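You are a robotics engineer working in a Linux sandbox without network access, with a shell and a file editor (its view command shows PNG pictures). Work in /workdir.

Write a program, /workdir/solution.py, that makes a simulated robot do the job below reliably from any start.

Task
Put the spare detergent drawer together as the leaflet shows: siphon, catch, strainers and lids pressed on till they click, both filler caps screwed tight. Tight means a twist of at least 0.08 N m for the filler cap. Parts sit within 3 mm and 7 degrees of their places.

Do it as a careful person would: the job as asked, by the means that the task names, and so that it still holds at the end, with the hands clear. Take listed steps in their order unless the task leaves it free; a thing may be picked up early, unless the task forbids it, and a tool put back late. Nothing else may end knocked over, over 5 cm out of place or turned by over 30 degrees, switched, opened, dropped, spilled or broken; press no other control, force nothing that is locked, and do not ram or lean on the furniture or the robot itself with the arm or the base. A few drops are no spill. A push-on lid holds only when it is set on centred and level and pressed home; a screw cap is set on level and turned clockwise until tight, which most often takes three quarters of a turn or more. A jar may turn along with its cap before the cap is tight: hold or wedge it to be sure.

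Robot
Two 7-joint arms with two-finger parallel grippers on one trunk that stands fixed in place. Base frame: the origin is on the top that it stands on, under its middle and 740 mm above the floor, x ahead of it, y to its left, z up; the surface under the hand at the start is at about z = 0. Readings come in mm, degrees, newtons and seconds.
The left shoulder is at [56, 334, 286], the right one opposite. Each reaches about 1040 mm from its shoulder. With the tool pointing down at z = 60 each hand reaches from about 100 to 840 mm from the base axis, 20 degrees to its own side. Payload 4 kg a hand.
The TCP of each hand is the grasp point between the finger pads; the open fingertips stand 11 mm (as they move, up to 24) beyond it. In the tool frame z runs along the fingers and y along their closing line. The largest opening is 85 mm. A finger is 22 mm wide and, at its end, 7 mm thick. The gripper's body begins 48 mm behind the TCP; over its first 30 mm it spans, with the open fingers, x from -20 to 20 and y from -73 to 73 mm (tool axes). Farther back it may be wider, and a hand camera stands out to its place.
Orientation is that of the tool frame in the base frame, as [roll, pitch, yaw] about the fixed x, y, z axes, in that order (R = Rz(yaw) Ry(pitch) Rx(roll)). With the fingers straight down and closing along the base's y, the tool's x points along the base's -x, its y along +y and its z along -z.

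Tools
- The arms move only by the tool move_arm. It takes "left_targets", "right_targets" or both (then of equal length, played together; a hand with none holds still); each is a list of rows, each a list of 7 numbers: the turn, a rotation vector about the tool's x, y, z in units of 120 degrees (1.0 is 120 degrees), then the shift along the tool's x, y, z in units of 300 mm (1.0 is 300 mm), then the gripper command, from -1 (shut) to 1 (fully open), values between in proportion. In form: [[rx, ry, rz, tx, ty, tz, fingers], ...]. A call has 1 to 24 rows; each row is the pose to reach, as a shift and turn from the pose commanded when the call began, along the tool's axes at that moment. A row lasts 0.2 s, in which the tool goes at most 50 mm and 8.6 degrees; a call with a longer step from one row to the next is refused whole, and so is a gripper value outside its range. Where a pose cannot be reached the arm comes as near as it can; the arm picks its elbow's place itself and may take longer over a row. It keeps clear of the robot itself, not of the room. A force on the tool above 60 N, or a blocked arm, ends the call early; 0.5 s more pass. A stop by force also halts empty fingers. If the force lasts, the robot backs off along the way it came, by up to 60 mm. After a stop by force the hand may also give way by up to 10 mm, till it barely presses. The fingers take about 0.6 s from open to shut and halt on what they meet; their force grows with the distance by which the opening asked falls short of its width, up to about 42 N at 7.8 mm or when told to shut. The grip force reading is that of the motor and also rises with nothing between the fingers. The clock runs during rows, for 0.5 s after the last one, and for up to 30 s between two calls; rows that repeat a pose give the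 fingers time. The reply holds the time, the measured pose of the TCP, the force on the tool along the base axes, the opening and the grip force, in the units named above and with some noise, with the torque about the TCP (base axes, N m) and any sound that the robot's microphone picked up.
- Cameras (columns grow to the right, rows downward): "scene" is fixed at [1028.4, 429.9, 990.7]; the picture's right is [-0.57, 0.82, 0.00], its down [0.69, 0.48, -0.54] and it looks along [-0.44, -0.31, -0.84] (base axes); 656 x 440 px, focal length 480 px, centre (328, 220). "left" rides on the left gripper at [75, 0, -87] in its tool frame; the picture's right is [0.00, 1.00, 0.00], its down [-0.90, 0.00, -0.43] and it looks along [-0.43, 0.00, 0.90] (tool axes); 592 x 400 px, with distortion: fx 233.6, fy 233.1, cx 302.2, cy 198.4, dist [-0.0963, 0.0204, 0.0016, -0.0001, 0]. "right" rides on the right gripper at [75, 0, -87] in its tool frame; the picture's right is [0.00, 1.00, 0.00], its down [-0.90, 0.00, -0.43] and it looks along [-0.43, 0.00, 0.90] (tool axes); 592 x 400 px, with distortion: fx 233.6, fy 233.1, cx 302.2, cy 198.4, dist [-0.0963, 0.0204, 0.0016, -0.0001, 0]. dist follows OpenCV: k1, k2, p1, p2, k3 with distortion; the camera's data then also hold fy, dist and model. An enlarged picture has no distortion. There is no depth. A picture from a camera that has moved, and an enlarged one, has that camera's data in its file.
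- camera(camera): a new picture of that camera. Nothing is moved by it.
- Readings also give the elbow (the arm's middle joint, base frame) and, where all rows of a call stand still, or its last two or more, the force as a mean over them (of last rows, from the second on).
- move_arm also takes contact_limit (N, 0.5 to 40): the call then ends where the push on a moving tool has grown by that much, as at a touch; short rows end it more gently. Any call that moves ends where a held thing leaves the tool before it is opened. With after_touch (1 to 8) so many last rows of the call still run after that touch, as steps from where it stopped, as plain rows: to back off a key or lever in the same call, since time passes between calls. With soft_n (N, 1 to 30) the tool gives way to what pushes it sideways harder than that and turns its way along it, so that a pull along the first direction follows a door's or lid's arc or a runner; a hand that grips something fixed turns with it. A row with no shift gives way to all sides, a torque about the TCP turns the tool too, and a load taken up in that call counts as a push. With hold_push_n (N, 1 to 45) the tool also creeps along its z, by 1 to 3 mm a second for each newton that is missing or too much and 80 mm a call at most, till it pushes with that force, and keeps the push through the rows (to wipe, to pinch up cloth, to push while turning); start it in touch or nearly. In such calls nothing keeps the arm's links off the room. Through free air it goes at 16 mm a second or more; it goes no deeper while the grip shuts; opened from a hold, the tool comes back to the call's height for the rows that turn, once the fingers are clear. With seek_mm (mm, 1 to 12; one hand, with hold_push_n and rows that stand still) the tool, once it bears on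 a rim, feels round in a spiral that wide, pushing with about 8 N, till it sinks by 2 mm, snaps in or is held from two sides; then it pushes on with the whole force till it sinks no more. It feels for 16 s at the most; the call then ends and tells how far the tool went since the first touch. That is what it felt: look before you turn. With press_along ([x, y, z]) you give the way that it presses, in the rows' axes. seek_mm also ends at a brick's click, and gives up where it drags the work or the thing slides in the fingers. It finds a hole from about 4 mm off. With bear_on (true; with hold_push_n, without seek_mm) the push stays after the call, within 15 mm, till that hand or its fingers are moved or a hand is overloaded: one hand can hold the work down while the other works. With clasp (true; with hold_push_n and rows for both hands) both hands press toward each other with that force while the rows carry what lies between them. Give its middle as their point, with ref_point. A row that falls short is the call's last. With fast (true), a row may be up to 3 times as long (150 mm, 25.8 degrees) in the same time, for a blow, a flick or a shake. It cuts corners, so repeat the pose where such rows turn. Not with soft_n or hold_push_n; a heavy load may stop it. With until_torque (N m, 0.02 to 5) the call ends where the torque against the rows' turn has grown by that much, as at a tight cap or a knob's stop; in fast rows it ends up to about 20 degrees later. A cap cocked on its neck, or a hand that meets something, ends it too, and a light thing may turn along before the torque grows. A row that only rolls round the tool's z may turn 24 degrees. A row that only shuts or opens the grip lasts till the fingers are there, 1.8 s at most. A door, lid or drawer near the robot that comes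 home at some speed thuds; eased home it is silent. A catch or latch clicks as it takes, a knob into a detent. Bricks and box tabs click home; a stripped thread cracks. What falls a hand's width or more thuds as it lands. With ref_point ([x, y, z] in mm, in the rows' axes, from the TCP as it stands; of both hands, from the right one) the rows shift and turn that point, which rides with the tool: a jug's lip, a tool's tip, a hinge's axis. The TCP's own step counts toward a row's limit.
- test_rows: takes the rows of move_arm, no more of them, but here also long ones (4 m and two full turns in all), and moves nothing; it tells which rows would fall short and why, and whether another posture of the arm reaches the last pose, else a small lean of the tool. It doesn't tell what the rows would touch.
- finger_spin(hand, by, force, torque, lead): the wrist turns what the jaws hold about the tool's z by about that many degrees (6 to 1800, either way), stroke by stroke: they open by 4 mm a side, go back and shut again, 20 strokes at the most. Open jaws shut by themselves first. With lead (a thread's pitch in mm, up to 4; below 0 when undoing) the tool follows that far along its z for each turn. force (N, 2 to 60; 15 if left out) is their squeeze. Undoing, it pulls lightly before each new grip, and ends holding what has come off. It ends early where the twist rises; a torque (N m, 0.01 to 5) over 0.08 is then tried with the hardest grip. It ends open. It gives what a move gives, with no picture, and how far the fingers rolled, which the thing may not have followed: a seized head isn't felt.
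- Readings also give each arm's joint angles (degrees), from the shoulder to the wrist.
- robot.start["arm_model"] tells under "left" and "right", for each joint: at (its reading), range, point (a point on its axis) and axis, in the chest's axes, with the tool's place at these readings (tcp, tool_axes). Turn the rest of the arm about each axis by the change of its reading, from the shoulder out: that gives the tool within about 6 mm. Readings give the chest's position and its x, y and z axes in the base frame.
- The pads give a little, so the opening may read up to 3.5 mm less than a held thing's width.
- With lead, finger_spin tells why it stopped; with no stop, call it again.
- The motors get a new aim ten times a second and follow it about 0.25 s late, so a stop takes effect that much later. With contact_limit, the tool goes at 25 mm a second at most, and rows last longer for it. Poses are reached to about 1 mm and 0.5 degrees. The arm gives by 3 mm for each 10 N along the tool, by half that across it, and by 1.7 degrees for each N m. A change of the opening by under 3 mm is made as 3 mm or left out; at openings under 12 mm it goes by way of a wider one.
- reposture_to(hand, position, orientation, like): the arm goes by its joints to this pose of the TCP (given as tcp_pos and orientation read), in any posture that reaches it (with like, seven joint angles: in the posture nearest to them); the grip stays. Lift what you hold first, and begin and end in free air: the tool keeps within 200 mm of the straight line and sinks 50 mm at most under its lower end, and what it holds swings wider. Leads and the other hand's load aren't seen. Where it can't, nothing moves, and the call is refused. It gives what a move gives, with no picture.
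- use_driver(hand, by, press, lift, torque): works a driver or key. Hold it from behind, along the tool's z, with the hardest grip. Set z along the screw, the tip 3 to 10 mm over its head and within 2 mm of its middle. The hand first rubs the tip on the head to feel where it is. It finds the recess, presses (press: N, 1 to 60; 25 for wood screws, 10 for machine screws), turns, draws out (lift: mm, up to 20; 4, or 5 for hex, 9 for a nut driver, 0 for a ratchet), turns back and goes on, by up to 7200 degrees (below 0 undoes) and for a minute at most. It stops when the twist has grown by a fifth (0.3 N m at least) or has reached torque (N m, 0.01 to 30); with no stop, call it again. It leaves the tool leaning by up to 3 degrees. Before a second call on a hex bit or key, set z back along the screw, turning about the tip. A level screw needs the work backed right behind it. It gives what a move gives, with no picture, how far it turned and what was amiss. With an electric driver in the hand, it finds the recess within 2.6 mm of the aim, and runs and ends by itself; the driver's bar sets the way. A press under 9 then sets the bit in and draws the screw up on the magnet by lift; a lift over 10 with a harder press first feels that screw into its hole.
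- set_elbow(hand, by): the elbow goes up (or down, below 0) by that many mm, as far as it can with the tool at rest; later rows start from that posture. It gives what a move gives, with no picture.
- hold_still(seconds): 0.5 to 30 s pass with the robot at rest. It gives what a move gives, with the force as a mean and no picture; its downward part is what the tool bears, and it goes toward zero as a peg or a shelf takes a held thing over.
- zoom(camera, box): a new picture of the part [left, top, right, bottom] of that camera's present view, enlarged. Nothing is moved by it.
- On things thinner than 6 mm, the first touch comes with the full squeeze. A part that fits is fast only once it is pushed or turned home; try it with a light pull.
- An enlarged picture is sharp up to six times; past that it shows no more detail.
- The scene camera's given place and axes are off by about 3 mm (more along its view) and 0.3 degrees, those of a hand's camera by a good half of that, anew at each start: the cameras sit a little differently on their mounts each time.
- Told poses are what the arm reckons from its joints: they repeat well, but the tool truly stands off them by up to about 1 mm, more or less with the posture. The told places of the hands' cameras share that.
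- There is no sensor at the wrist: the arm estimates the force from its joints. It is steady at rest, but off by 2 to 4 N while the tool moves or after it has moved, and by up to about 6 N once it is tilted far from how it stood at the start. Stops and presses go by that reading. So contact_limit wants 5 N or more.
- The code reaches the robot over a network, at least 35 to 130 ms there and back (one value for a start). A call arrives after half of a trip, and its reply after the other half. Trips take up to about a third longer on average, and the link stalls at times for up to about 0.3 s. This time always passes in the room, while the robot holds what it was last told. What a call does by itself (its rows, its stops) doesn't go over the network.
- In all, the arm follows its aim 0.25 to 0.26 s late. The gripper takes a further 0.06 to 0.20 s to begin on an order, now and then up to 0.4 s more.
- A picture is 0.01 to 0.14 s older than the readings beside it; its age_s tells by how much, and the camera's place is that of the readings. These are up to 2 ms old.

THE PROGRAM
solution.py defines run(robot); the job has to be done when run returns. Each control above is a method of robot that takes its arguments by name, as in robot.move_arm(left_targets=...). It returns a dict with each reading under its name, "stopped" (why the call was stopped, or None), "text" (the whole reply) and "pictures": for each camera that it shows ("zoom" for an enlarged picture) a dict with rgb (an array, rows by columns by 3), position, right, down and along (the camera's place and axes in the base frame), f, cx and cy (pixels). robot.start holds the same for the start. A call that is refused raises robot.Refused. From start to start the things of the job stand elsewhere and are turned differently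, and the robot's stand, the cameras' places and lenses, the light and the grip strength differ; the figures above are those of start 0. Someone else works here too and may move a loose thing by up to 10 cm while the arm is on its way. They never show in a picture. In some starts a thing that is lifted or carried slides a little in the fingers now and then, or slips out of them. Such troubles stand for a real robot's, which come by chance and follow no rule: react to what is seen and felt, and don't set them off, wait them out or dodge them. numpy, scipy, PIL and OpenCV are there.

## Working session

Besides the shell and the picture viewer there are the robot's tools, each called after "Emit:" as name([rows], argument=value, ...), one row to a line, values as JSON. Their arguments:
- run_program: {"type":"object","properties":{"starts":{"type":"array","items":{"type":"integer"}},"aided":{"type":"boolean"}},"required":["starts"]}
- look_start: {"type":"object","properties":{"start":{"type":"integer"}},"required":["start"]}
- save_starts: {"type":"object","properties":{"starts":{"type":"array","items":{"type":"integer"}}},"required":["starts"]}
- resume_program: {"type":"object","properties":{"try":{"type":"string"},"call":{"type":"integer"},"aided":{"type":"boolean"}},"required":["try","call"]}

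Start 0 reads:
time: 0.0
left_tcp_pos: [395.1, 236.5, 309.2]
left_orientation: [-180.0, 0.1, 179.9]
left_force: [0.0, 0.0, 0.0]
left_moment: [0.0, 0.0, 0.0]
left_opening: 85.3
left_finger_force: 0.0
left_joint angles: [-43.9, 30.2, -90.4, 98.1, 30.5, 83.1, 129.5]
left_elbow: [199.9, 481.0, 653.0]
right_tcp_pos: [364.0, -93.9, 347.6]
right_orientation: [179.9, 0.0, -179.9]
right_force: [0.0, 0.0, 0.0]
right_moment: [0.0, 0.0, 0.0]
right_opening: 85.3
right_finger_force: 0.1
right_joint angles: [21.6, 11.1, -19.9, 87.3, 3.8, 82.2, 138.4]
right_elbow: [135.9, -306.1, 699.0]
chest position: [0.1, 0.3, 285.7]
chest axes: [[1.0, 0.0, 0.0], [0.0, 1.0, 0.0], [0.0, 0.0, 1.0]]
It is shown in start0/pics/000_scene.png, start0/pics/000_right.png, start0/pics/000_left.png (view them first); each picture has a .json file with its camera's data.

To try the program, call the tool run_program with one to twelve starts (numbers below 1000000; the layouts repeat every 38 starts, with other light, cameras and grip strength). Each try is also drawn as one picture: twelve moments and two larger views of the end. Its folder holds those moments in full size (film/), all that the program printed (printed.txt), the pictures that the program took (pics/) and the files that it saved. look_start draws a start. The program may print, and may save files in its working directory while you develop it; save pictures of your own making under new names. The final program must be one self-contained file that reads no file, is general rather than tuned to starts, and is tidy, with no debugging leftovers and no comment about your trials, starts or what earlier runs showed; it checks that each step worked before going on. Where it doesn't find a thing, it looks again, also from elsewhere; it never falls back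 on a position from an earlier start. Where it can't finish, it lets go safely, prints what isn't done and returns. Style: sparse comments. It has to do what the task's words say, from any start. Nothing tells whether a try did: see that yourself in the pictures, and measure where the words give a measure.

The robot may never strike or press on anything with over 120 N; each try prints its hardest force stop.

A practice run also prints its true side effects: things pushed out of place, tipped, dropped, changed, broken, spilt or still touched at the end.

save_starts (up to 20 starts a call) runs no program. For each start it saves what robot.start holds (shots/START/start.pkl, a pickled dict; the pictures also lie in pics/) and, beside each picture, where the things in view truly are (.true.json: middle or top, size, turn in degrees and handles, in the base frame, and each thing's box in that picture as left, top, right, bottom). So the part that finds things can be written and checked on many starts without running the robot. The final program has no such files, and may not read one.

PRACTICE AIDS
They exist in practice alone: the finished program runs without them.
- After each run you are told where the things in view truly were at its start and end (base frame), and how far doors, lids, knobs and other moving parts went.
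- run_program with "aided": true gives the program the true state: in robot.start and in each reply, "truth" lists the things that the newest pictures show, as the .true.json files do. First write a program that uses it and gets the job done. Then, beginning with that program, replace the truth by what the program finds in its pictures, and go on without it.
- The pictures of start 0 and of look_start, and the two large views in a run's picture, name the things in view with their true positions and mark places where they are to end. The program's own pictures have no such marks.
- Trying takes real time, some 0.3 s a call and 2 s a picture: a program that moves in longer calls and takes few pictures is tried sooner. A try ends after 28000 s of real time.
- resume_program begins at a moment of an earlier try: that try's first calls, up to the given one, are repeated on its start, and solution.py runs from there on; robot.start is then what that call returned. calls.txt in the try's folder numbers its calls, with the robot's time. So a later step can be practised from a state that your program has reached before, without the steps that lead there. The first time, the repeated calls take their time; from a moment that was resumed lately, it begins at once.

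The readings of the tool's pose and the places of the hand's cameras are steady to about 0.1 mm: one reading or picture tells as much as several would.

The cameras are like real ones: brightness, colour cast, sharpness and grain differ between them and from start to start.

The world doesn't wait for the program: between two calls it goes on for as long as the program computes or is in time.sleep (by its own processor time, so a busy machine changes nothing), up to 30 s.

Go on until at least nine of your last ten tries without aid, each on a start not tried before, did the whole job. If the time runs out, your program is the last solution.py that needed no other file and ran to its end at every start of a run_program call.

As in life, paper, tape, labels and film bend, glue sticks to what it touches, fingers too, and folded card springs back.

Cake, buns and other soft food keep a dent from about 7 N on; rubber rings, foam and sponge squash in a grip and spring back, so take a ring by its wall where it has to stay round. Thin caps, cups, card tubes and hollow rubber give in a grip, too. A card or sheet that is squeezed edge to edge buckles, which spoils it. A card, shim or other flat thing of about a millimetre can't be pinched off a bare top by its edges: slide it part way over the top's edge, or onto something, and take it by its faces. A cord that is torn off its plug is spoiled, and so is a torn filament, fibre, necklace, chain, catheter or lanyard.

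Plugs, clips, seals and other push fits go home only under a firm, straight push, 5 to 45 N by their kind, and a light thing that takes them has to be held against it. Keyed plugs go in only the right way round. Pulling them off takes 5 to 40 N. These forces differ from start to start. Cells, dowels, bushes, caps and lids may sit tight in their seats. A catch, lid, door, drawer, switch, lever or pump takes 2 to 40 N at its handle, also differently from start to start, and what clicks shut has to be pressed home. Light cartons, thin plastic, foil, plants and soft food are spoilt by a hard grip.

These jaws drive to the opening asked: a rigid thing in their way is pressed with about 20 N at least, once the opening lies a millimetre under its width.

```bash
cd /workdir; ls -laR . | head -50; for f in start0/pics/*.json; do echo $f; cat $f; echo; done; nproc; free -g; python3 -V; pip list 2>/dev/null
```

```text
.:
total 16
drwxr-xr-x  4 agent agent 4096 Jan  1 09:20 .
drwxr-xr-x 22 root  root  4096 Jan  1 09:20 ..
drwxr-xr-x  2 agent agent 4096 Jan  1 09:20 pics
drwxr-xr-x  3 agent agent 4096 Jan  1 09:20 start0

./pics:
total 8
drwxr-xr-x 2 agent agent 4096 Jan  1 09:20 .
drwxr-xr-x 4 agent agent 4096 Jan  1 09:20 ..

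./start0:
total 12
drwxr-xr-x 3 agent agent 4096 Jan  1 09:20 .
drwxr-xr-x 4 agent agent 4096 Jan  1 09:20 ..
drwxr-xr-x 2 agent agent 4096 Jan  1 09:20 pics

./start0/pics:
total 1072
drwxr-xr-x 2 agent agent   4096 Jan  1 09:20 .
drwxr-xr-x 3 agent agent   4096 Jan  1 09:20 ..
-rw-r--r-- 1 agent agent    268 Jan  1  1970 000_left.json
-rw-r--r-- 1 agent agent 299678 Jan  1  1970 000_left.png
-rw-r--r-- 1 agent agent    269 Jan  1  1970 000_right.json
-rw-r--r-- 1 agent agent 334425 Jan  1  1970 000_right.png
-rw-r--r-- 1 agent agent    195 Jan  1  1970 000_scene.json
-rw-r--r-- 1 agent agent 437103 Jan  1  1970 000_scene.png
start0/pics/000_left.json
{"position": [319.7, 235.0, 395.9], "right": [0.0018, 1.0, 0.0011], "down": [0.902, -0.002, 0.4317], "along": [0.4317, 0.0002, -0.902], "f": 233.6, "cx": 302.2, "cy": 198.4, "fy": 233.1, "dist": [-0.0963, 0.0204, 0.0016, -0.0001, 0], "model": "radial", "age_s": 0.046}
start0/pics/000_right.json
{"position": [288.6, -94.2, 434.9], "right": [-0.001, 1.0, 0.0018], "down": [0.9029, 0.0001, 0.4298], "along": [0.4298, 0.002, -0.9029], "f": 233.6, "cx": 302.2, "cy": 198.4, "fy": 233.1, "dist": [-0.0963, 0.0204, 0.0016, -0.0001, 0], "model": "radial", "age_s": 0.021}
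start0/pics/000_scene.json
{"position": [1028.4, 429.9, 990.7], "right": [-0.5741, 0.8188, 0.0], "down": [0.6899, 0.4837, -0.5386], "along": [-0.441, -0.3092, -0.8426], "f": 480.5, "cx": 328.0, "cy": 220.0, "age_s": 0.039}
2
               total        used        free      shared  buff/cache   available
Mem:               3           0           3           0           0           3
Swap:              0           0           0
Python 3.13.15
```

View /workdir/start0/pics/000_scene.png

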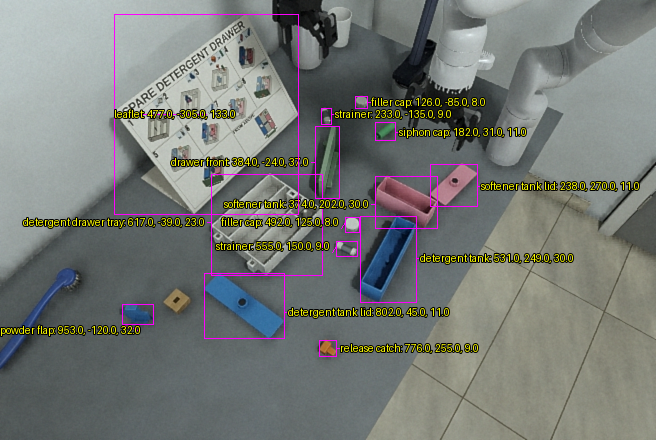

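View /workdir/start0/pics/000_right.png

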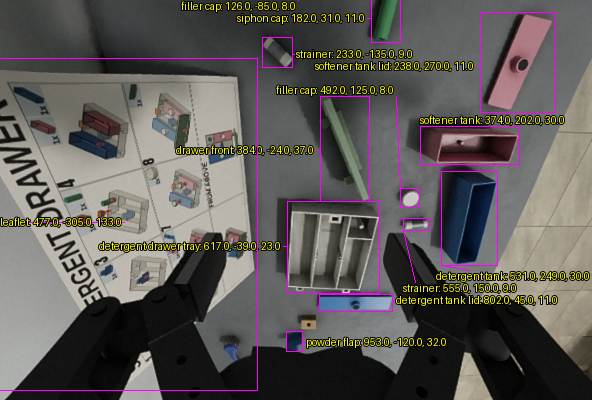

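View /workdir/start0/pics/000_left.png

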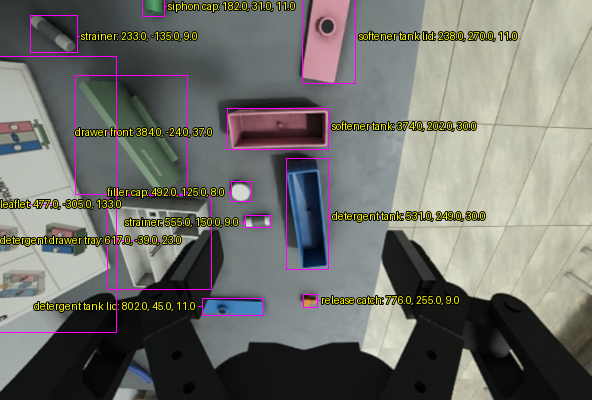

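Emit:
save_starts(starts=[0,1,2,3,4,5,6,7,8,9,10,11,12,13,14,15,16,17,18,19])

```text
shots/0: start.pkl, pics/000_scene.true.json, pics/000_right.true.json, pics/000_left.true.json
shots/1: start.pkl, pics/000_scene.true.json, pics/000_right.true.json, pics/000_left.true.json
shots/2: start.pkl, pics/000_scene.true.json, pics/000_right.true.json, pics/000_left.true.json
shots/3: start.pkl, pics/000_scene.true.json, pics/000_right.true.json, pics/000_left.true.json
shots/4: start.pkl, pics/000_scene.true.json, pics/000_right.true.json, pics/000_left.true.json
shots/5: start.pkl, pics/000_scene.true.json, pics/000_right.true.json, pics/000_left.true.json
shots/6: start.pkl, pics/000_scene.true.json, pics/000_right.true.json, pics/000_left.true.json
shots/7: start.pkl, pics/000_scene.true.json, pics/000_right.true.json, pics/000_left.true.json
shots/8: start.pkl, pics/000_scene.true.json, pics/000_right.true.json, pics/000_left.true.json
shots/9: start.pkl, pics/000_scene.true.json, pics/000_right.true.json, pics/000_left.true.json
shots/10: start.pkl, pics/000_scene.true.json, pics/000_right.true.json, pics/000_left.true.json
shots/11: start.pkl, pics/000_scene.true.json, pics/000_right.true.json, pics/000_left.true.json
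shots/12: start.pkl, pics/000_scene.true.json, pics/000_right.true.json, pics/000_left.true.json
shots/13: start.pkl, pics/000_scene.true.json, pics/000_right.true.json, pics/000_left.true.json
shots/14: start.pkl, pics/000_scene.true.json, pics/000_right.true.json, pics/000_left.true.json
shots/15: start.pkl, pics/000_scene.true.json, pics/000_right.true.json, pics/000_left.true.json
shots/16: start.pkl, pics/000_scene.true.json, pics/000_right.true.json, pics/000_left.true.json
shots/17: start.pkl, pics/000_scene.true.json, pics/000_right.true.json, pics/000_left.true.json
shots/18: start.pkl, pics/000_scene.true.json, pics/000_right.true.json, pics/000_left.true.json
shots/19: start.pkl, pics/000_scene.true.json, pics/000_right.true.json, pics/000_left.true.json
```

```bash
cd /workdir; ls -R shots | head -40; cat shots/0/pics/*scene*.true.json; python3 -c "
import pickle
d=pickle.load(open('shots/0/start.pkl','rb'))
for k,v in d.items():
    if k!='pictures': print(k, v)
"; python3 -c "
import numpy, scipy, cv2, PIL; print(numpy.__version__, scipy.__version__, cv2.__version__, PIL.__version__)"; python3 -c "import torch" ; python3 -c "import matplotlib"; python3 -c "import sklearn"; which gcc g++ cc
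```

```text
shots:
0
1
10
11
12
13
14
15
16
17
18
19
2
3
4
5
6
7
8
9

shots/0:
pics
start.pkl

shots/0/pics:
000_left.json
000_left.png
000_left.true.json
000_right.json
000_right.png
000_right.true.json
000_scene.json
000_scene.png
000_scene.true.json

shots/1:
pics
start.pkl
{"time_s": 0.0, "things": [{"name": "detergent drawer tray", "centre": [617.0, -39.0, 23.0], "size": [170.0, 216.0, 45.0], "yaw": 86.0, "tilt": 0, "foot_top_z": [0.0, 45.0], "box": [211, 174, 322, 275]}, {"name": "powder flap", "centre": [953.0, -120.0, 32.0], "size": [54.0, 22.0, 64.0], "yaw": -59.0, "tilt": 0, "foot_top_z": [0.0, 64.0], "box": [122, 304, 153, 324]}, {"name": "drawer front", "centre": [384.0, -24.0, 37.0], "size": [180.0, 40.0, 74.0], "yaw": -155.0, "tilt": 0, "foot_top_z": [0.0, 74.0], "box": [315, 126, 339, 198]}, {"name": "detergent tank", "centre": [531.0, 249.0, 30.0], "size": [50.0, 192.0, 60.0], "yaw": -83.0, "tilt": 0, "foot_top_z": [0.0, 60.0], "box": [360, 216, 416, 302]}, {"name": "softener tank", "centre": [374.0, 202.0, 30.0], "size": [50.0, 140.0, 60.0], "yaw": 2.0, "tilt": 0, "foot_top_z": [0.0, 60.0], "box": [375, 176, 437, 228]}, {"name": "siphon cap", "centre": [182.0, 31.0, 11.0], "size": [22.0, 22.0, 60.0], "yaw": 170.0, "tilt": 90, "foot_top_z": [0.0, 22.0], "box": [375, 122, 395, 140]}, {"name": "release catch", "centre": [776.0, 255.0, 9.0], "size": [26.0, 18.0, 32.0], "yaw": 1.0, "tilt": 90, "foot_top_z": [0.0, 18.0], "box": [319, 340, 336, 356]}, {"name": "strainer", "centre": [555.0, 150.0, 9.0], "size": [18.0, 18.0, 48.0], "yaw": 96.0, "tilt": 90, "foot_top_z": [0.0, 18.0], "box": [336, 241, 357, 256]}, {"name": "detergent tank lid", "centre": [802.0, 45.0, 11.0], "size": [50.0, 192.0, 22.0], "yaw": 179.0, "tilt": 0, "foot_top_z": [0.0, 23.0], "box": [204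, 273, 284, 338]}, {"name": "filler cap", "centre": [492.0, 125.0, 8.0], "size": [34.0, 34.0, 16.0], "yaw": 151.0, "tilt": 0, "foot_top_z": [0.0, 16.0], "box": [345, 217, 359, 232]}, {"name": "strainer", "centre": [233.0, -135.0, 9.0], "size": [18.0, 18.0, 48.0], "yaw": -132.0, "tilt": 90, "foot_top_z": [0.0, 18.0], "box": [321, 108, 331, 124]}, {"name": "softener tank lid", "centre": [238.0, 270.0, 11.0], "size": [50.0, 140.0, 22.0], "yaw": -99.0, "tilt": 0, "foot_top_z": [0.0, 23.0], "box": [430, 164, 477, 206]}, {"name": "filler cap", "centre": [126.0, -85.0, 8.0], "size": [34.0, 34.0, 16.0], "yaw": -115.0, "tilt": 0, "foot_top_z": [0.0, 16.0], "box": [355, 96, 367, 108]}, {"name": "leaflet", "centre": [477.0, -305.0, 133.0], "size": [420.0, 193.0, 265.0], "yaw": 179.0, "tilt": 0, "foot_top_z": [0.0, 265.0], "box": [114, 14, 298, 214]}]}stopped None
text time: 0.0
left_tcp_pos: [395.1, 236.5, 309.2]
left_orientation: [-180.0, 0.1, 179.9]
left_force: [0.0, 0.0, 0.0]
left_moment: [0.0, 0.0, 0.0]
left_opening: 85.3
left_finger_force: 0.0
left_joint angles: [-43.9, 30.2, -90.4, 98.1, 30.5, 83.1, 129.5]
left_elbow: [199.9, 481.0, 653.0]
right_tcp_pos: [364.0, -93.9, 347.6]
right_orientation: [179.9, 0.0, -179.9]
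right_force: [0.0, 0.0, 0.0]
right_moment: [0.0, 0.0, 0.0]
right_opening: 85.3
right_finger_force: 0.1
right_joint angles: [21.6, 11.1, -19.9, 87.3, 3.8, 82.2, 138.4]
right_elbow: [135.9, -306.1, 699.0]
chest position: [0.1, 0.3, 285.7]
chest axes: [[1.0, 0.0, 0.0], [0.0, 1.0, 0.0], [0.0, 0.0, 1.0]]
time 0.0
left_tcp_pos [395.1, 236.5, 309.2]
left_orientation [-180.0, 0.1, 179.9]
left_force [0.0, 0.0, 0.0]
left_moment [0.0, 0.0, 0.0]
left_opening 85.3
left_finger_force 0.0
left_joint angles [-43.9, 30.2, -90.4, 98.1, 30.5, 83.1, 129.5]
left_elbow [199.9, 481.0, 653.0]
right_tcp_pos [364.0, -93.9, 347.6]
right_orientation [179.9, 0.0, -179.9]
right_force [0.0, 0.0, 0.0]
right_moment [0.0, 0.0, 0.0]
right_opening 85.3
right_finger_force 0.1
right_joint angles [21.6, 11.1, -19.9, 87.3, 3.8, 82.2, 138.4]
right_elbow [135.9, -306.1, 699.0]
chest position [0.1, 0.3, 285.7]
chest axes [[1.0, 0.0, 0.0], [0.0, 1.0, 0.0], [0.0, 0.0, 1.0]]
arm_model {'left': {'at': [-43.87, 30.15, -90.37, 98.11, 30.48, 83.12, 129.55], 'range': [[-175.0, 175.0], [-126.0, 126.0], [-175.0, 175.0], [2.0, 145.0], [-175.0, 175.0], [-117.0, 117.0], [-175.0, 175.0]], 'point': [[60.0, 330.0, -128.3], [56.3, 333.9, 0.0], [128.0, 411.7, 182.0], [200.2, 481.1, 367.1], [327.7, 317.5, 345.5], [394.4, 236.2, 332.9], [394.6, 236.2, 165.5]], 'axis': [[0.0, 0.0, -1.0], [-0.693, 0.721, 0.0], [0.3621, 0.3481, 0.8647], [0.6279, 0.5946, -0.5023], [0.6309, -0.7667, -0.1188], [0.7723, 0.6353, 0.0016], [0.0018, 0.0003, -1.0]], 'slides': [False, False, False, False, False, False, False], 'tcp': [394.9, 236.2, 23.4], 'tool_axes': [[-1.0, 0.0018, -0.0018], [0.0018, 1.0, 0.0003], [0.0018, 0.0003, -1.0]]}, 'right': {'at': [21.57, 11.11, -19.89, 87.33, 3.76, 82.17, 138.43], 'range': [[-175.0, 175.0], [-126.0, 126.0], [-175.0, 175.0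], [2.0, 145.0], [-175.0, 175.0], [-117.0, 117.0], [-175.0, 175.0]], 'point': [[60.0, -330.0, -128.3], [62.0, -335.0, 0.0], [102.0, -326.0, 206.5], [135.5, -306.3, 413.3], [285.7, -164.3, 385.6], [364.0, -94.5, 371.2], [363.9, -94.1, 203.8]], 'axis': [[0.0, 0.0, 1.0], [-0.3677, 0.9299, 0.0], [-0.1791, -0.0708, -0.9813], [-0.6563, 0.7517, 0.0656], [-0.7405, -0.6583, 0.1352], [-0.6644, 0.7474, 0.0006], [-0.0004, -0.0012, 1.0]], 'slides': [False, False, False, False, False, False, False], 'tcp': [364.0, -94.0, 61.7], 'tool_axes': [[-1.0, -0.001, -0.0004], [-0.001, 1.0, 0.0012], [0.0004, 0.0012, -1.0]]}}
2.3.5 1.16.1 4.12.0 12.3.0Traceback (most recent call last):
  File "<string>", line 1, in <module>
    import torch
ModuleNotFoundError: No module named 'torch'
Traceback (most recent call last):
  File "<string>", line 1, in <module>
    import matplotlib
ModuleNotFoundError: No module named 'matplotlib'
Traceback (most recent call last):
  File "<string>", line 1, in <module>
    import sklearn
ModuleNotFoundError: No module named 'sklearn'
which: no gcc in (/usr/local/sbin:/usr/local/bin:/usr/sbin:/usr/bin:/sbin:/bin)
which: no g++ in (/usr/local/sbin:/usr/local/bin:/usr/sbin:/usr/bin:/sbin:/bin)
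which: no cc in (/usr/local/sbin:/usr/local/bin:/usr/sbin:/usr/bin:/sbin:/bin)
```

Emit:
save_starts(starts=[20,21,22,23,24,25,26,27,28,29,30,31,32,33,34,35,36,37])

```text
shots/20: start.pkl, pics/000_scene.true.json, pics/000_right.true.json, pics/000_left.true.json
shots/21: start.pkl, pics/000_scene.true.json, pics/000_right.true.json, pics/000_left.true.json
shots/22: start.pkl, pics/000_scene.true.json, pics/000_right.true.json, pics/000_left.true.json
shots/23: start.pkl, pics/000_scene.true.json, pics/000_right.true.json, pics/000_left.true.json
shots/24: start.pkl, pics/000_scene.true.json, pics/000_right.true.json, pics/000_left.true.json
shots/25: start.pkl, pics/000_scene.true.json, pics/000_right.true.json, pics/000_left.true.json
shots/26: start.pkl, pics/000_scene.true.json, pics/000_right.true.json, pics/000_left.true.json
shots/27: start.pkl, pics/000_scene.true.json, pics/000_right.true.json, pics/000_left.true.json
shots/28: start.pkl, pics/000_scene.true.json, pics/000_right.true.json, pics/000_left.true.json
shots/29: start.pkl, pics/000_scene.true.json, pics/000_right.true.json, pics/000_left.true.json
shots/30: start.pkl, pics/000_scene.true.json, pics/000_right.true.json, pics/000_left.true.json
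shots/31: start.pkl, pics/000_scene.true.json, pics/000_right.true.json, pics/000_left.true.json
shots/32: start.pkl, pics/000_scene.true.json, pics/000_right.true.json, pics/000_left.true.json
shots/33: start.pkl, pics/000_scene.true.json, pics/000_right.true.json, pics/000_left.true.json
shots/34: start.pkl, pics/000_scene.true.json, pics/000_right.true.json, pics/000_left.true.json
shots/35: start.pkl, pics/000_scene.true.json, pics/000_right.true.json, pics/000_left.true.json
shots/36: start.pkl, pics/000_scene.true.json, pics/000_right.true.json, pics/000_left.true.json
shots/37: start.pkl, pics/000_scene.true.json, pics/000_right.true.json, pics/000_left.true.json
```

```bash
cd /workdir; mkdir -p v; cat > mont.py <<'E'
import sys, cv2, numpy as np
def mont(files, cols, out, scale=1.0, labels=None):
    ims=[cv2.imread(f) if isinstance(f,str) else f for f in files]
    ims=[cv2.resize(i,None,fx=scale,fy=scale,interpolation=cv2.INTER_AREA if scale<1 else cv2.INTER_CUBIC) for i in ims]
    h=max(i.shape[0] for i in ims); w=max(i.shape[1] for i in ims)
    rows=(len(ims)+cols-1)//cols
    M=np.zeros((rows*h,cols*w,3),np.uint8)
    for k,i in enumerate(ims):
        r,c=divmod(k,cols); M[r*h:r*h+i.shape[0],c*w:c*w+i.shape[1]]=i
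        if labels: cv2.putText(M,str(labels[k]),(c*w+4,r*h+16),0,0.5,(0,255,255),1)
    cv2.imwrite(out,M)
if __name__=='__main__':
    out=sys.argv[1]; cols=int(sys.argv[2]); sc=float(sys.argv[3]); fs=sys.argv[4:]
    mont(fs,cols,out,sc,[f.split('/')[-1] for f in fs])
E
python3 -c "
from mont import mont
mont([f'shots/{i}/pics/000_scene.png' for i in range(9)],3,'v/a.png',1,list(range(9)))
"
cat > solution.py <<'E'
import numpy as np, cv2
def run(robot):
    def save(name, r):
        for k,p in r['pictures'].items():
            print(name,k,p['rgb'].shape,{a:b for a,b in p.items() if a!='rgb'})
    print(robot.start.get('truth'))
    print([a for a in dir(robot)])
    r=robot.zoom(camera='scene',box=[110,10,310,215]); save('z',r); print(r['text'])
    for b in ([120,80,200,160],[160,50,240,130],[200,20,280,100],[150,130,230,210],[190,95,270,175],[225,65,305,145]):
        r=robot.zoom(camera='scene',box=b); save('z',r)
    for b in ([0,70,130,200],[120,70,260,200],[50,170,170,300],[150,170,260,290],[280,190,390,300]):
        r=robot.zoom(camera='right',box=b); save('z',r)
    print(r['text'])
E
```

```text
(no output)
```

View /workdir/v/a.png

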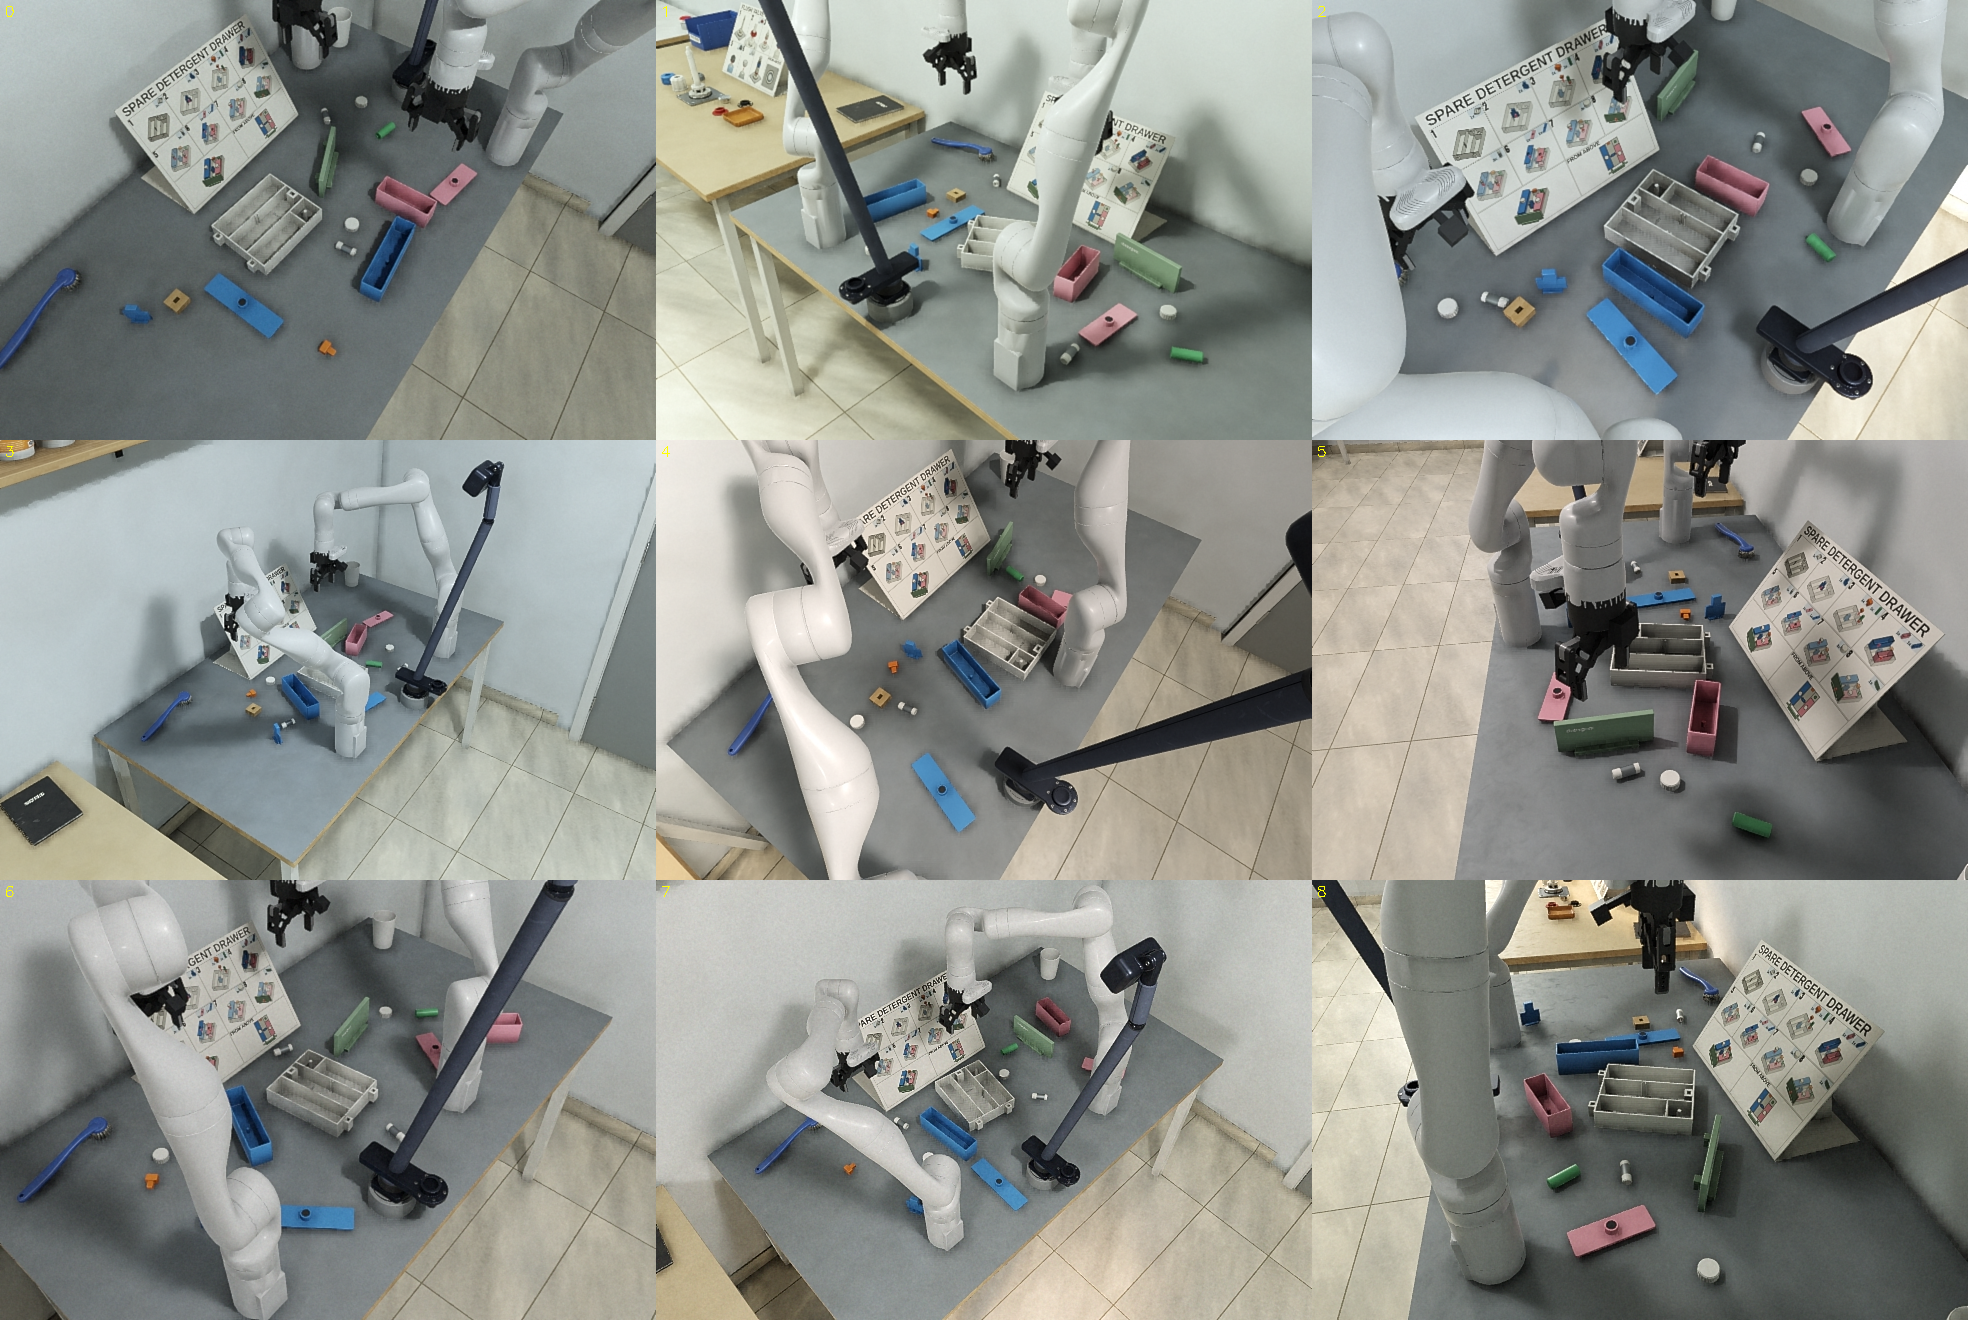

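Emit:
run_program(starts=[0], aided=true)

```text
start 0: the program ran to its end; ended at 1 s after 12 calls; force stops 0; side effects: none; picture: runs/003_start0/film.png
truly, at the start (base frame, mm): detergent drawer tray middle [617.0, -39.0, 23.0], turned 86.0 degrees; powder flap middle [953.0, -120.0, 32.0], turned -59.0 degrees; drawer front middle [384.0, -24.0, 37.0], turned -155.0 degrees; detergent tank middle [531.0, 249.0, 30.0], turned -83.0 degrees; softener tank middle [374.0, 202.0, 30.0], turned 2.0 degrees; siphon cap middle [182.0, 31.0, 11.0], turned 170.0 degrees; release catch middle [776.0, 255.0, 9.0], turned 1.0 degrees; strainer middle [555.0, 150.0, 9.0], turned 96.0 degrees; detergent tank lid middle [802.0, 45.0, 11.0], turned 179.0 degrees; filler cap middle [492.0, 125.0, 8.0], turned 151.0 degrees; strainer middle [233.0, -135.0, 9.0], turned -132.0 degrees; softener tank lid middle [238.0, 270.0, 11.0], turned -99.0 degrees; filler cap middle [126.0, -85.0, 8.0], turned -115.0 degrees; leaflet middle [477.0, -305.0, 133.0], turned 179.0 degrees
truly, at the end (base frame, mm): detergent drawer tray middle [617.0, -39.0, 23.0], turned 86.0 degrees; powder flap middle [953.0, -120.0, 32.0], turned -59.0 degrees; drawer front middle [384.0, -24.0, 37.0], turned -155.0 degrees; detergent tank middle [531.0, 249.0, 30.0], turned -83.0 degrees; softener tank middle [374.0, 202.0, 30.0], turned 2.0 degrees; siphon cap middle [182.0, 31.0, 11.0], turned 170.0 degrees; release catch middle [776.0, 255.0, 9.0], turned 1.0 degrees; strainer middle [555.0, 150.0, 9.0], turned 96.0 degrees; detergent tank lid middle [802.0, 45.0, 11.0], turned 179.0 degrees; filler cap middle [492.0, 125.0, 8.0], turned 151.0 degrees; strainer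 middle [233.0, -135.0, 9.0], turned -132.0 degrees; softener tank lid middle [238.0, 270.0, 11.0], turned -99.0 degrees; filler cap middle [126.0, -85.0, 8.0], turned -115.0 degrees; leaflet middle [477.0, -305.0, 133.0], turned 179.0 degrees
n': array([ 0.6899,  0.4837, -0.5386]), 'along': array([-0.441 , -0.3092, -0.8426]), 'f': 2642.7, 'cx': 1032.0, 'cy': 935.0, 'age_s': 0.045}
z zoom (440, 656, 3) {'position': array([1028.4,  429.9,  990.7]), 'right': array([-0.5741,  0.8188,  0.    ]), 'down': array([ 0.6899,  0.4837, -0.5386]), 'along': array([-0.441 , -0.3092, -0.8426]), 'f': 2642.7, 'cx': 812.0, 'cy': 1100.0, 'age_s': 0.052}
z zoom (440, 656, 3) {'position': array([1028.4,  429.9,  990.7]), 'right': array([-0.5741,  0.8188,  0.    ]), 'down': array([ 0.6899,  0.4837, -0.5386]), 'along': array([-0.441 , -0.3092, -0.8426]), 'f': 2642.7, 'cx': 1087.0, 'cy': 495.0, 'age_s': 0.035}
z zoom (440, 656, 3) {'position': array([1028.4,  429.9,  990.7]), 'right': array([-0.5741,  0.8188,  0.    ]), 'down': array([ 0.6899,  0.4837, -0.5386]), 'along': array([-0.441 , -0.3092, -0.8426]), 'f': 2642.7, 'cx': 867.0, 'cy': 687.5, 'age_s': 0.041}
z zoom (440, 656, 3) {'position': array([1028.4,  429.9,  990.7]), 'right': array([-0.5741,  0.8188,  0.    ]), 'down': array([ 0.6899,  0.4837, -0.5386]), 'along': array([-0.441 , -0.3092, -0.8426]), 'f': 2642.7, 'cx': 674.5, 'cy': 852.5, 'age_s': 0.024}
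z zoom (399, 592, 3) {'position': array([288.6, -94.1, 434.8]), 'right': array([-0.001 ,  1.    ,  0.0018]), 'down': array([9.030e-01, 1.000e-04, 4.297e-01]), 'along': array([ 0.4297,  0.002 , -0.903 ]), 'f': 630.0, 'cx': 928.0, 'cy': 394.8, 'age_s': 0.046}
z zoom (399, 592, 3) {'position': array([288.6, -94.1, 434.8]), 'right': array([-0.001 ,  1.    ,  0.0018]), 'down': array([9.030e-01, 1.000e-04, 4.297e-01]), 'along': array([ 0.4297,  0.002 , -0.903 ]), 'f': 655.3, 'cx': 633.7, 'cy': 394.4, 'age_s': 0.029}
z zoom (399, 592, 3) {'position': array([288.6, -94.1, 434.8]), 'right': array([-0.001 ,  1.    ,  0.0018]), 'down': array([9.030e-01, 1.000e-04, 4.297e-01]), 'along': array([ 0.4297,  0.002 , -0.903 ]), 'f': 643.5, 'cx': 870.8, 'cy': 88.2, 'age_s': 0.046}
z zoom (399, 592, 3) {'position': array([288.6, -94.1, 434.8]), 'right': array([-0.001 ,  1.    ,  0.0018]), 'down': array([9.030e-01, 1.000e-04, 4.297e-01]), 'along': array([ 0.4297,  0.002 , -0.903 ]), 'f': 736.7, 'cx': 615.9, 'cy': 94.3, 'age_s': 0.042}
z zoom (399, 592, 3) {'position': array([288.6, -94.1, 434.9]), 'right': array([-0.001 ,  1.    ,  0.0018]), 'down': array([9.030e-01, 1.000e-04, 4.297e-01]), 'along': array([ 0.4297,  0.002 , -0.903 ]), 'f': 821.7, 'cx': 176.5, 'cy': 30.1, 'age_s': 0.026}
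3.52 times; it has an f, cx and cy of its own
```

```bash
cd /workdir; ls runs/003_start0 runs/003_start0/pics; head -c 3000 runs/003_start0/printed.txt; cat runs/003_start0/calls.txt; python3 mont.py v/a.png 3 1 $(ls runs/003_start0/pics/*zoom*.png | head -12)
```

```text
runs/003_start0:
calls.txt
film
film.png
pics
printed.txt
solution.py

runs/003_start0/pics:
000_left.json
000_left.png
000_right.json
000_right.png
000_scene.json
000_scene.png
001_zoom.json
001_zoom.png
002_zoom.json
002_zoom.png
003_zoom.json
003_zoom.png
004_zoom.json
004_zoom.png
005_zoom.json
005_zoom.png
006_zoom.json
006_zoom.png
007_zoom.json
007_zoom.png
008_zoom.json
008_zoom.png
009_zoom.json
009_zoom.png
010_zoom.json
010_zoom.png
011_zoom.json
011_zoom.png
012_zoom.json
012_zoom.png
[{'name': 'detergent drawer tray', 'centre': [617.0, -39.0, 23.0], 'size': [170.0, 216.0, 45.0], 'yaw': 86.0, 'tilt': 0, 'foot_top_z': [0.0, 45.0]}, {'name': 'powder flap', 'centre': [953.0, -120.0, 32.0], 'size': [54.0, 22.0, 64.0], 'yaw': -59.0, 'tilt': 0, 'foot_top_z': [0.0, 64.0]}, {'name': 'drawer front', 'centre': [384.0, -24.0, 37.0], 'size': [180.0, 40.0, 74.0], 'yaw': -155.0, 'tilt': 0, 'foot_top_z': [0.0, 74.0]}, {'name': 'detergent tank', 'centre': [531.0, 249.0, 30.0], 'size': [50.0, 192.0, 60.0], 'yaw': -83.0, 'tilt': 0, 'foot_top_z': [0.0, 60.0]}, {'name': 'softener tank', 'centre': [374.0, 202.0, 30.0], 'size': [50.0, 140.0, 60.0], 'yaw': 2.0, 'tilt': 0, 'foot_top_z': [0.0, 60.0]}, {'name': 'siphon cap', 'centre': [182.0, 31.0, 11.0], 'size': [22.0, 22.0, 60.0], 'yaw': 170.0, 'tilt': 90, 'foot_top_z': [0.0, 22.0]}, {'name': 'release catch', 'centre': [776.0, 255.0, 9.0], 'size': [26.0, 18.0, 32.0], 'yaw': 1.0, 'tilt': 90, 'foot_top_z': [0.0, 18.0]}, {'name': 'strainer', 'centre': [555.0, 150.0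, 9.0], 'size': [18.0, 18.0, 48.0], 'yaw': 96.0, 'tilt': 90, 'foot_top_z': [0.0, 18.0]}, {'name': 'detergent tank lid', 'centre': [802.0, 45.0, 11.0], 'size': [50.0, 192.0, 22.0], 'yaw': 179.0, 'tilt': 0, 'foot_top_z': [0.0, 23.0]}, {'name': 'filler cap', 'centre': [492.0, 125.0, 8.0], 'size': [34.0, 34.0, 16.0], 'yaw': 151.0, 'tilt': 0, 'foot_top_z': [0.0, 16.0]}, {'name': 'strainer', 'centre': [233.0, -135.0, 9.0], 'size': [18.0, 18.0, 48.0], 'yaw': -132.0, 'tilt': 90, 'foot_top_z': [0.0, 18.0]}, {'name': 'softener tank lid', 'centre': [238.0, 270.0, 11.0], 'size': [50.0, 140.0, 22.0], 'yaw': -99.0, 'tilt': 0, 'foot_top_z': [0.0, 23.0]}, {'name': 'filler cap', 'centre': [126.0, -85.0, 8.0], 'size': [34.0, 34.0, 16.0], 'yaw': -115.0, 'tilt': 0, 'foot_top_z': [0.0, 16.0]}, {'name': 'leaflet', 'centre': [477.0, -305.0, 133.0], 'size': [420.0, 193.0, 265.0], 'yaw': 179.0, 'tilt': 0, 'foot_top_z': [0.0, 265.0]}]
['Refused', '__class__', '__copy__', '__deepcopy__', '__delattr__', '__dict__', '__dir__', '__doc__', '__eq__', '__firstlineno__', '__format__', '__ge__', '__getattr__', '__getattribute__', '__getstate__', '__gt__', '__hash__', '__init__', '__init_subclass__', '__le__', '__lt__', '__module__', '__ne__', '__new__', '__reduce__', '__reduce_ex__', '__repr__', '__setattr__', '__sizeof__', '__static_attributes__', '__str__', '__subclasshook__', '__weakref__', '_answer', '_n', 'start']
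z zoom (440, 656, 3) {'position': array([1028.4,  429.9,  990.7]), 'right': array([-0.5741,  0.8188,  0.    ]), 'down': array([ 0.6899,  0.4837, -0.5386]), 'along': array([-0.441 , -0.3092, -0.8426]), 'f': 1031.3, 'cx': 581.3, 'cy': 450.7, 'age_s': 0.045}
2.15 times; it has an f, cx and cy of its own
z zoom (440, 656, 3) {'position': array([1028.4,  429.9,  990.7]), 'right': array([-0.5741,  0.8188,  0.    ]), 'down': array([ 0.6899,  0.4837, -0.5386]), 'along': array([-0.441 , -0.3092, -0.8426]), 'f': 2642.7, 'cx': 1252.0, 'cy': 770.0, 'age_s': 0.028}
z zoom (441 0.0 s zoom
2 0.1 s zoom
3 0.1 s zoom
4 0.2 s zoom
5 0.2 s zoom
6 0.3 s zoom
7 0.3 s zoom
8 0.4 s zoom
9 0.4 s zoom
10 0.5 s zoom
11 0.5 s zoom
12 0.5 s zoom
```

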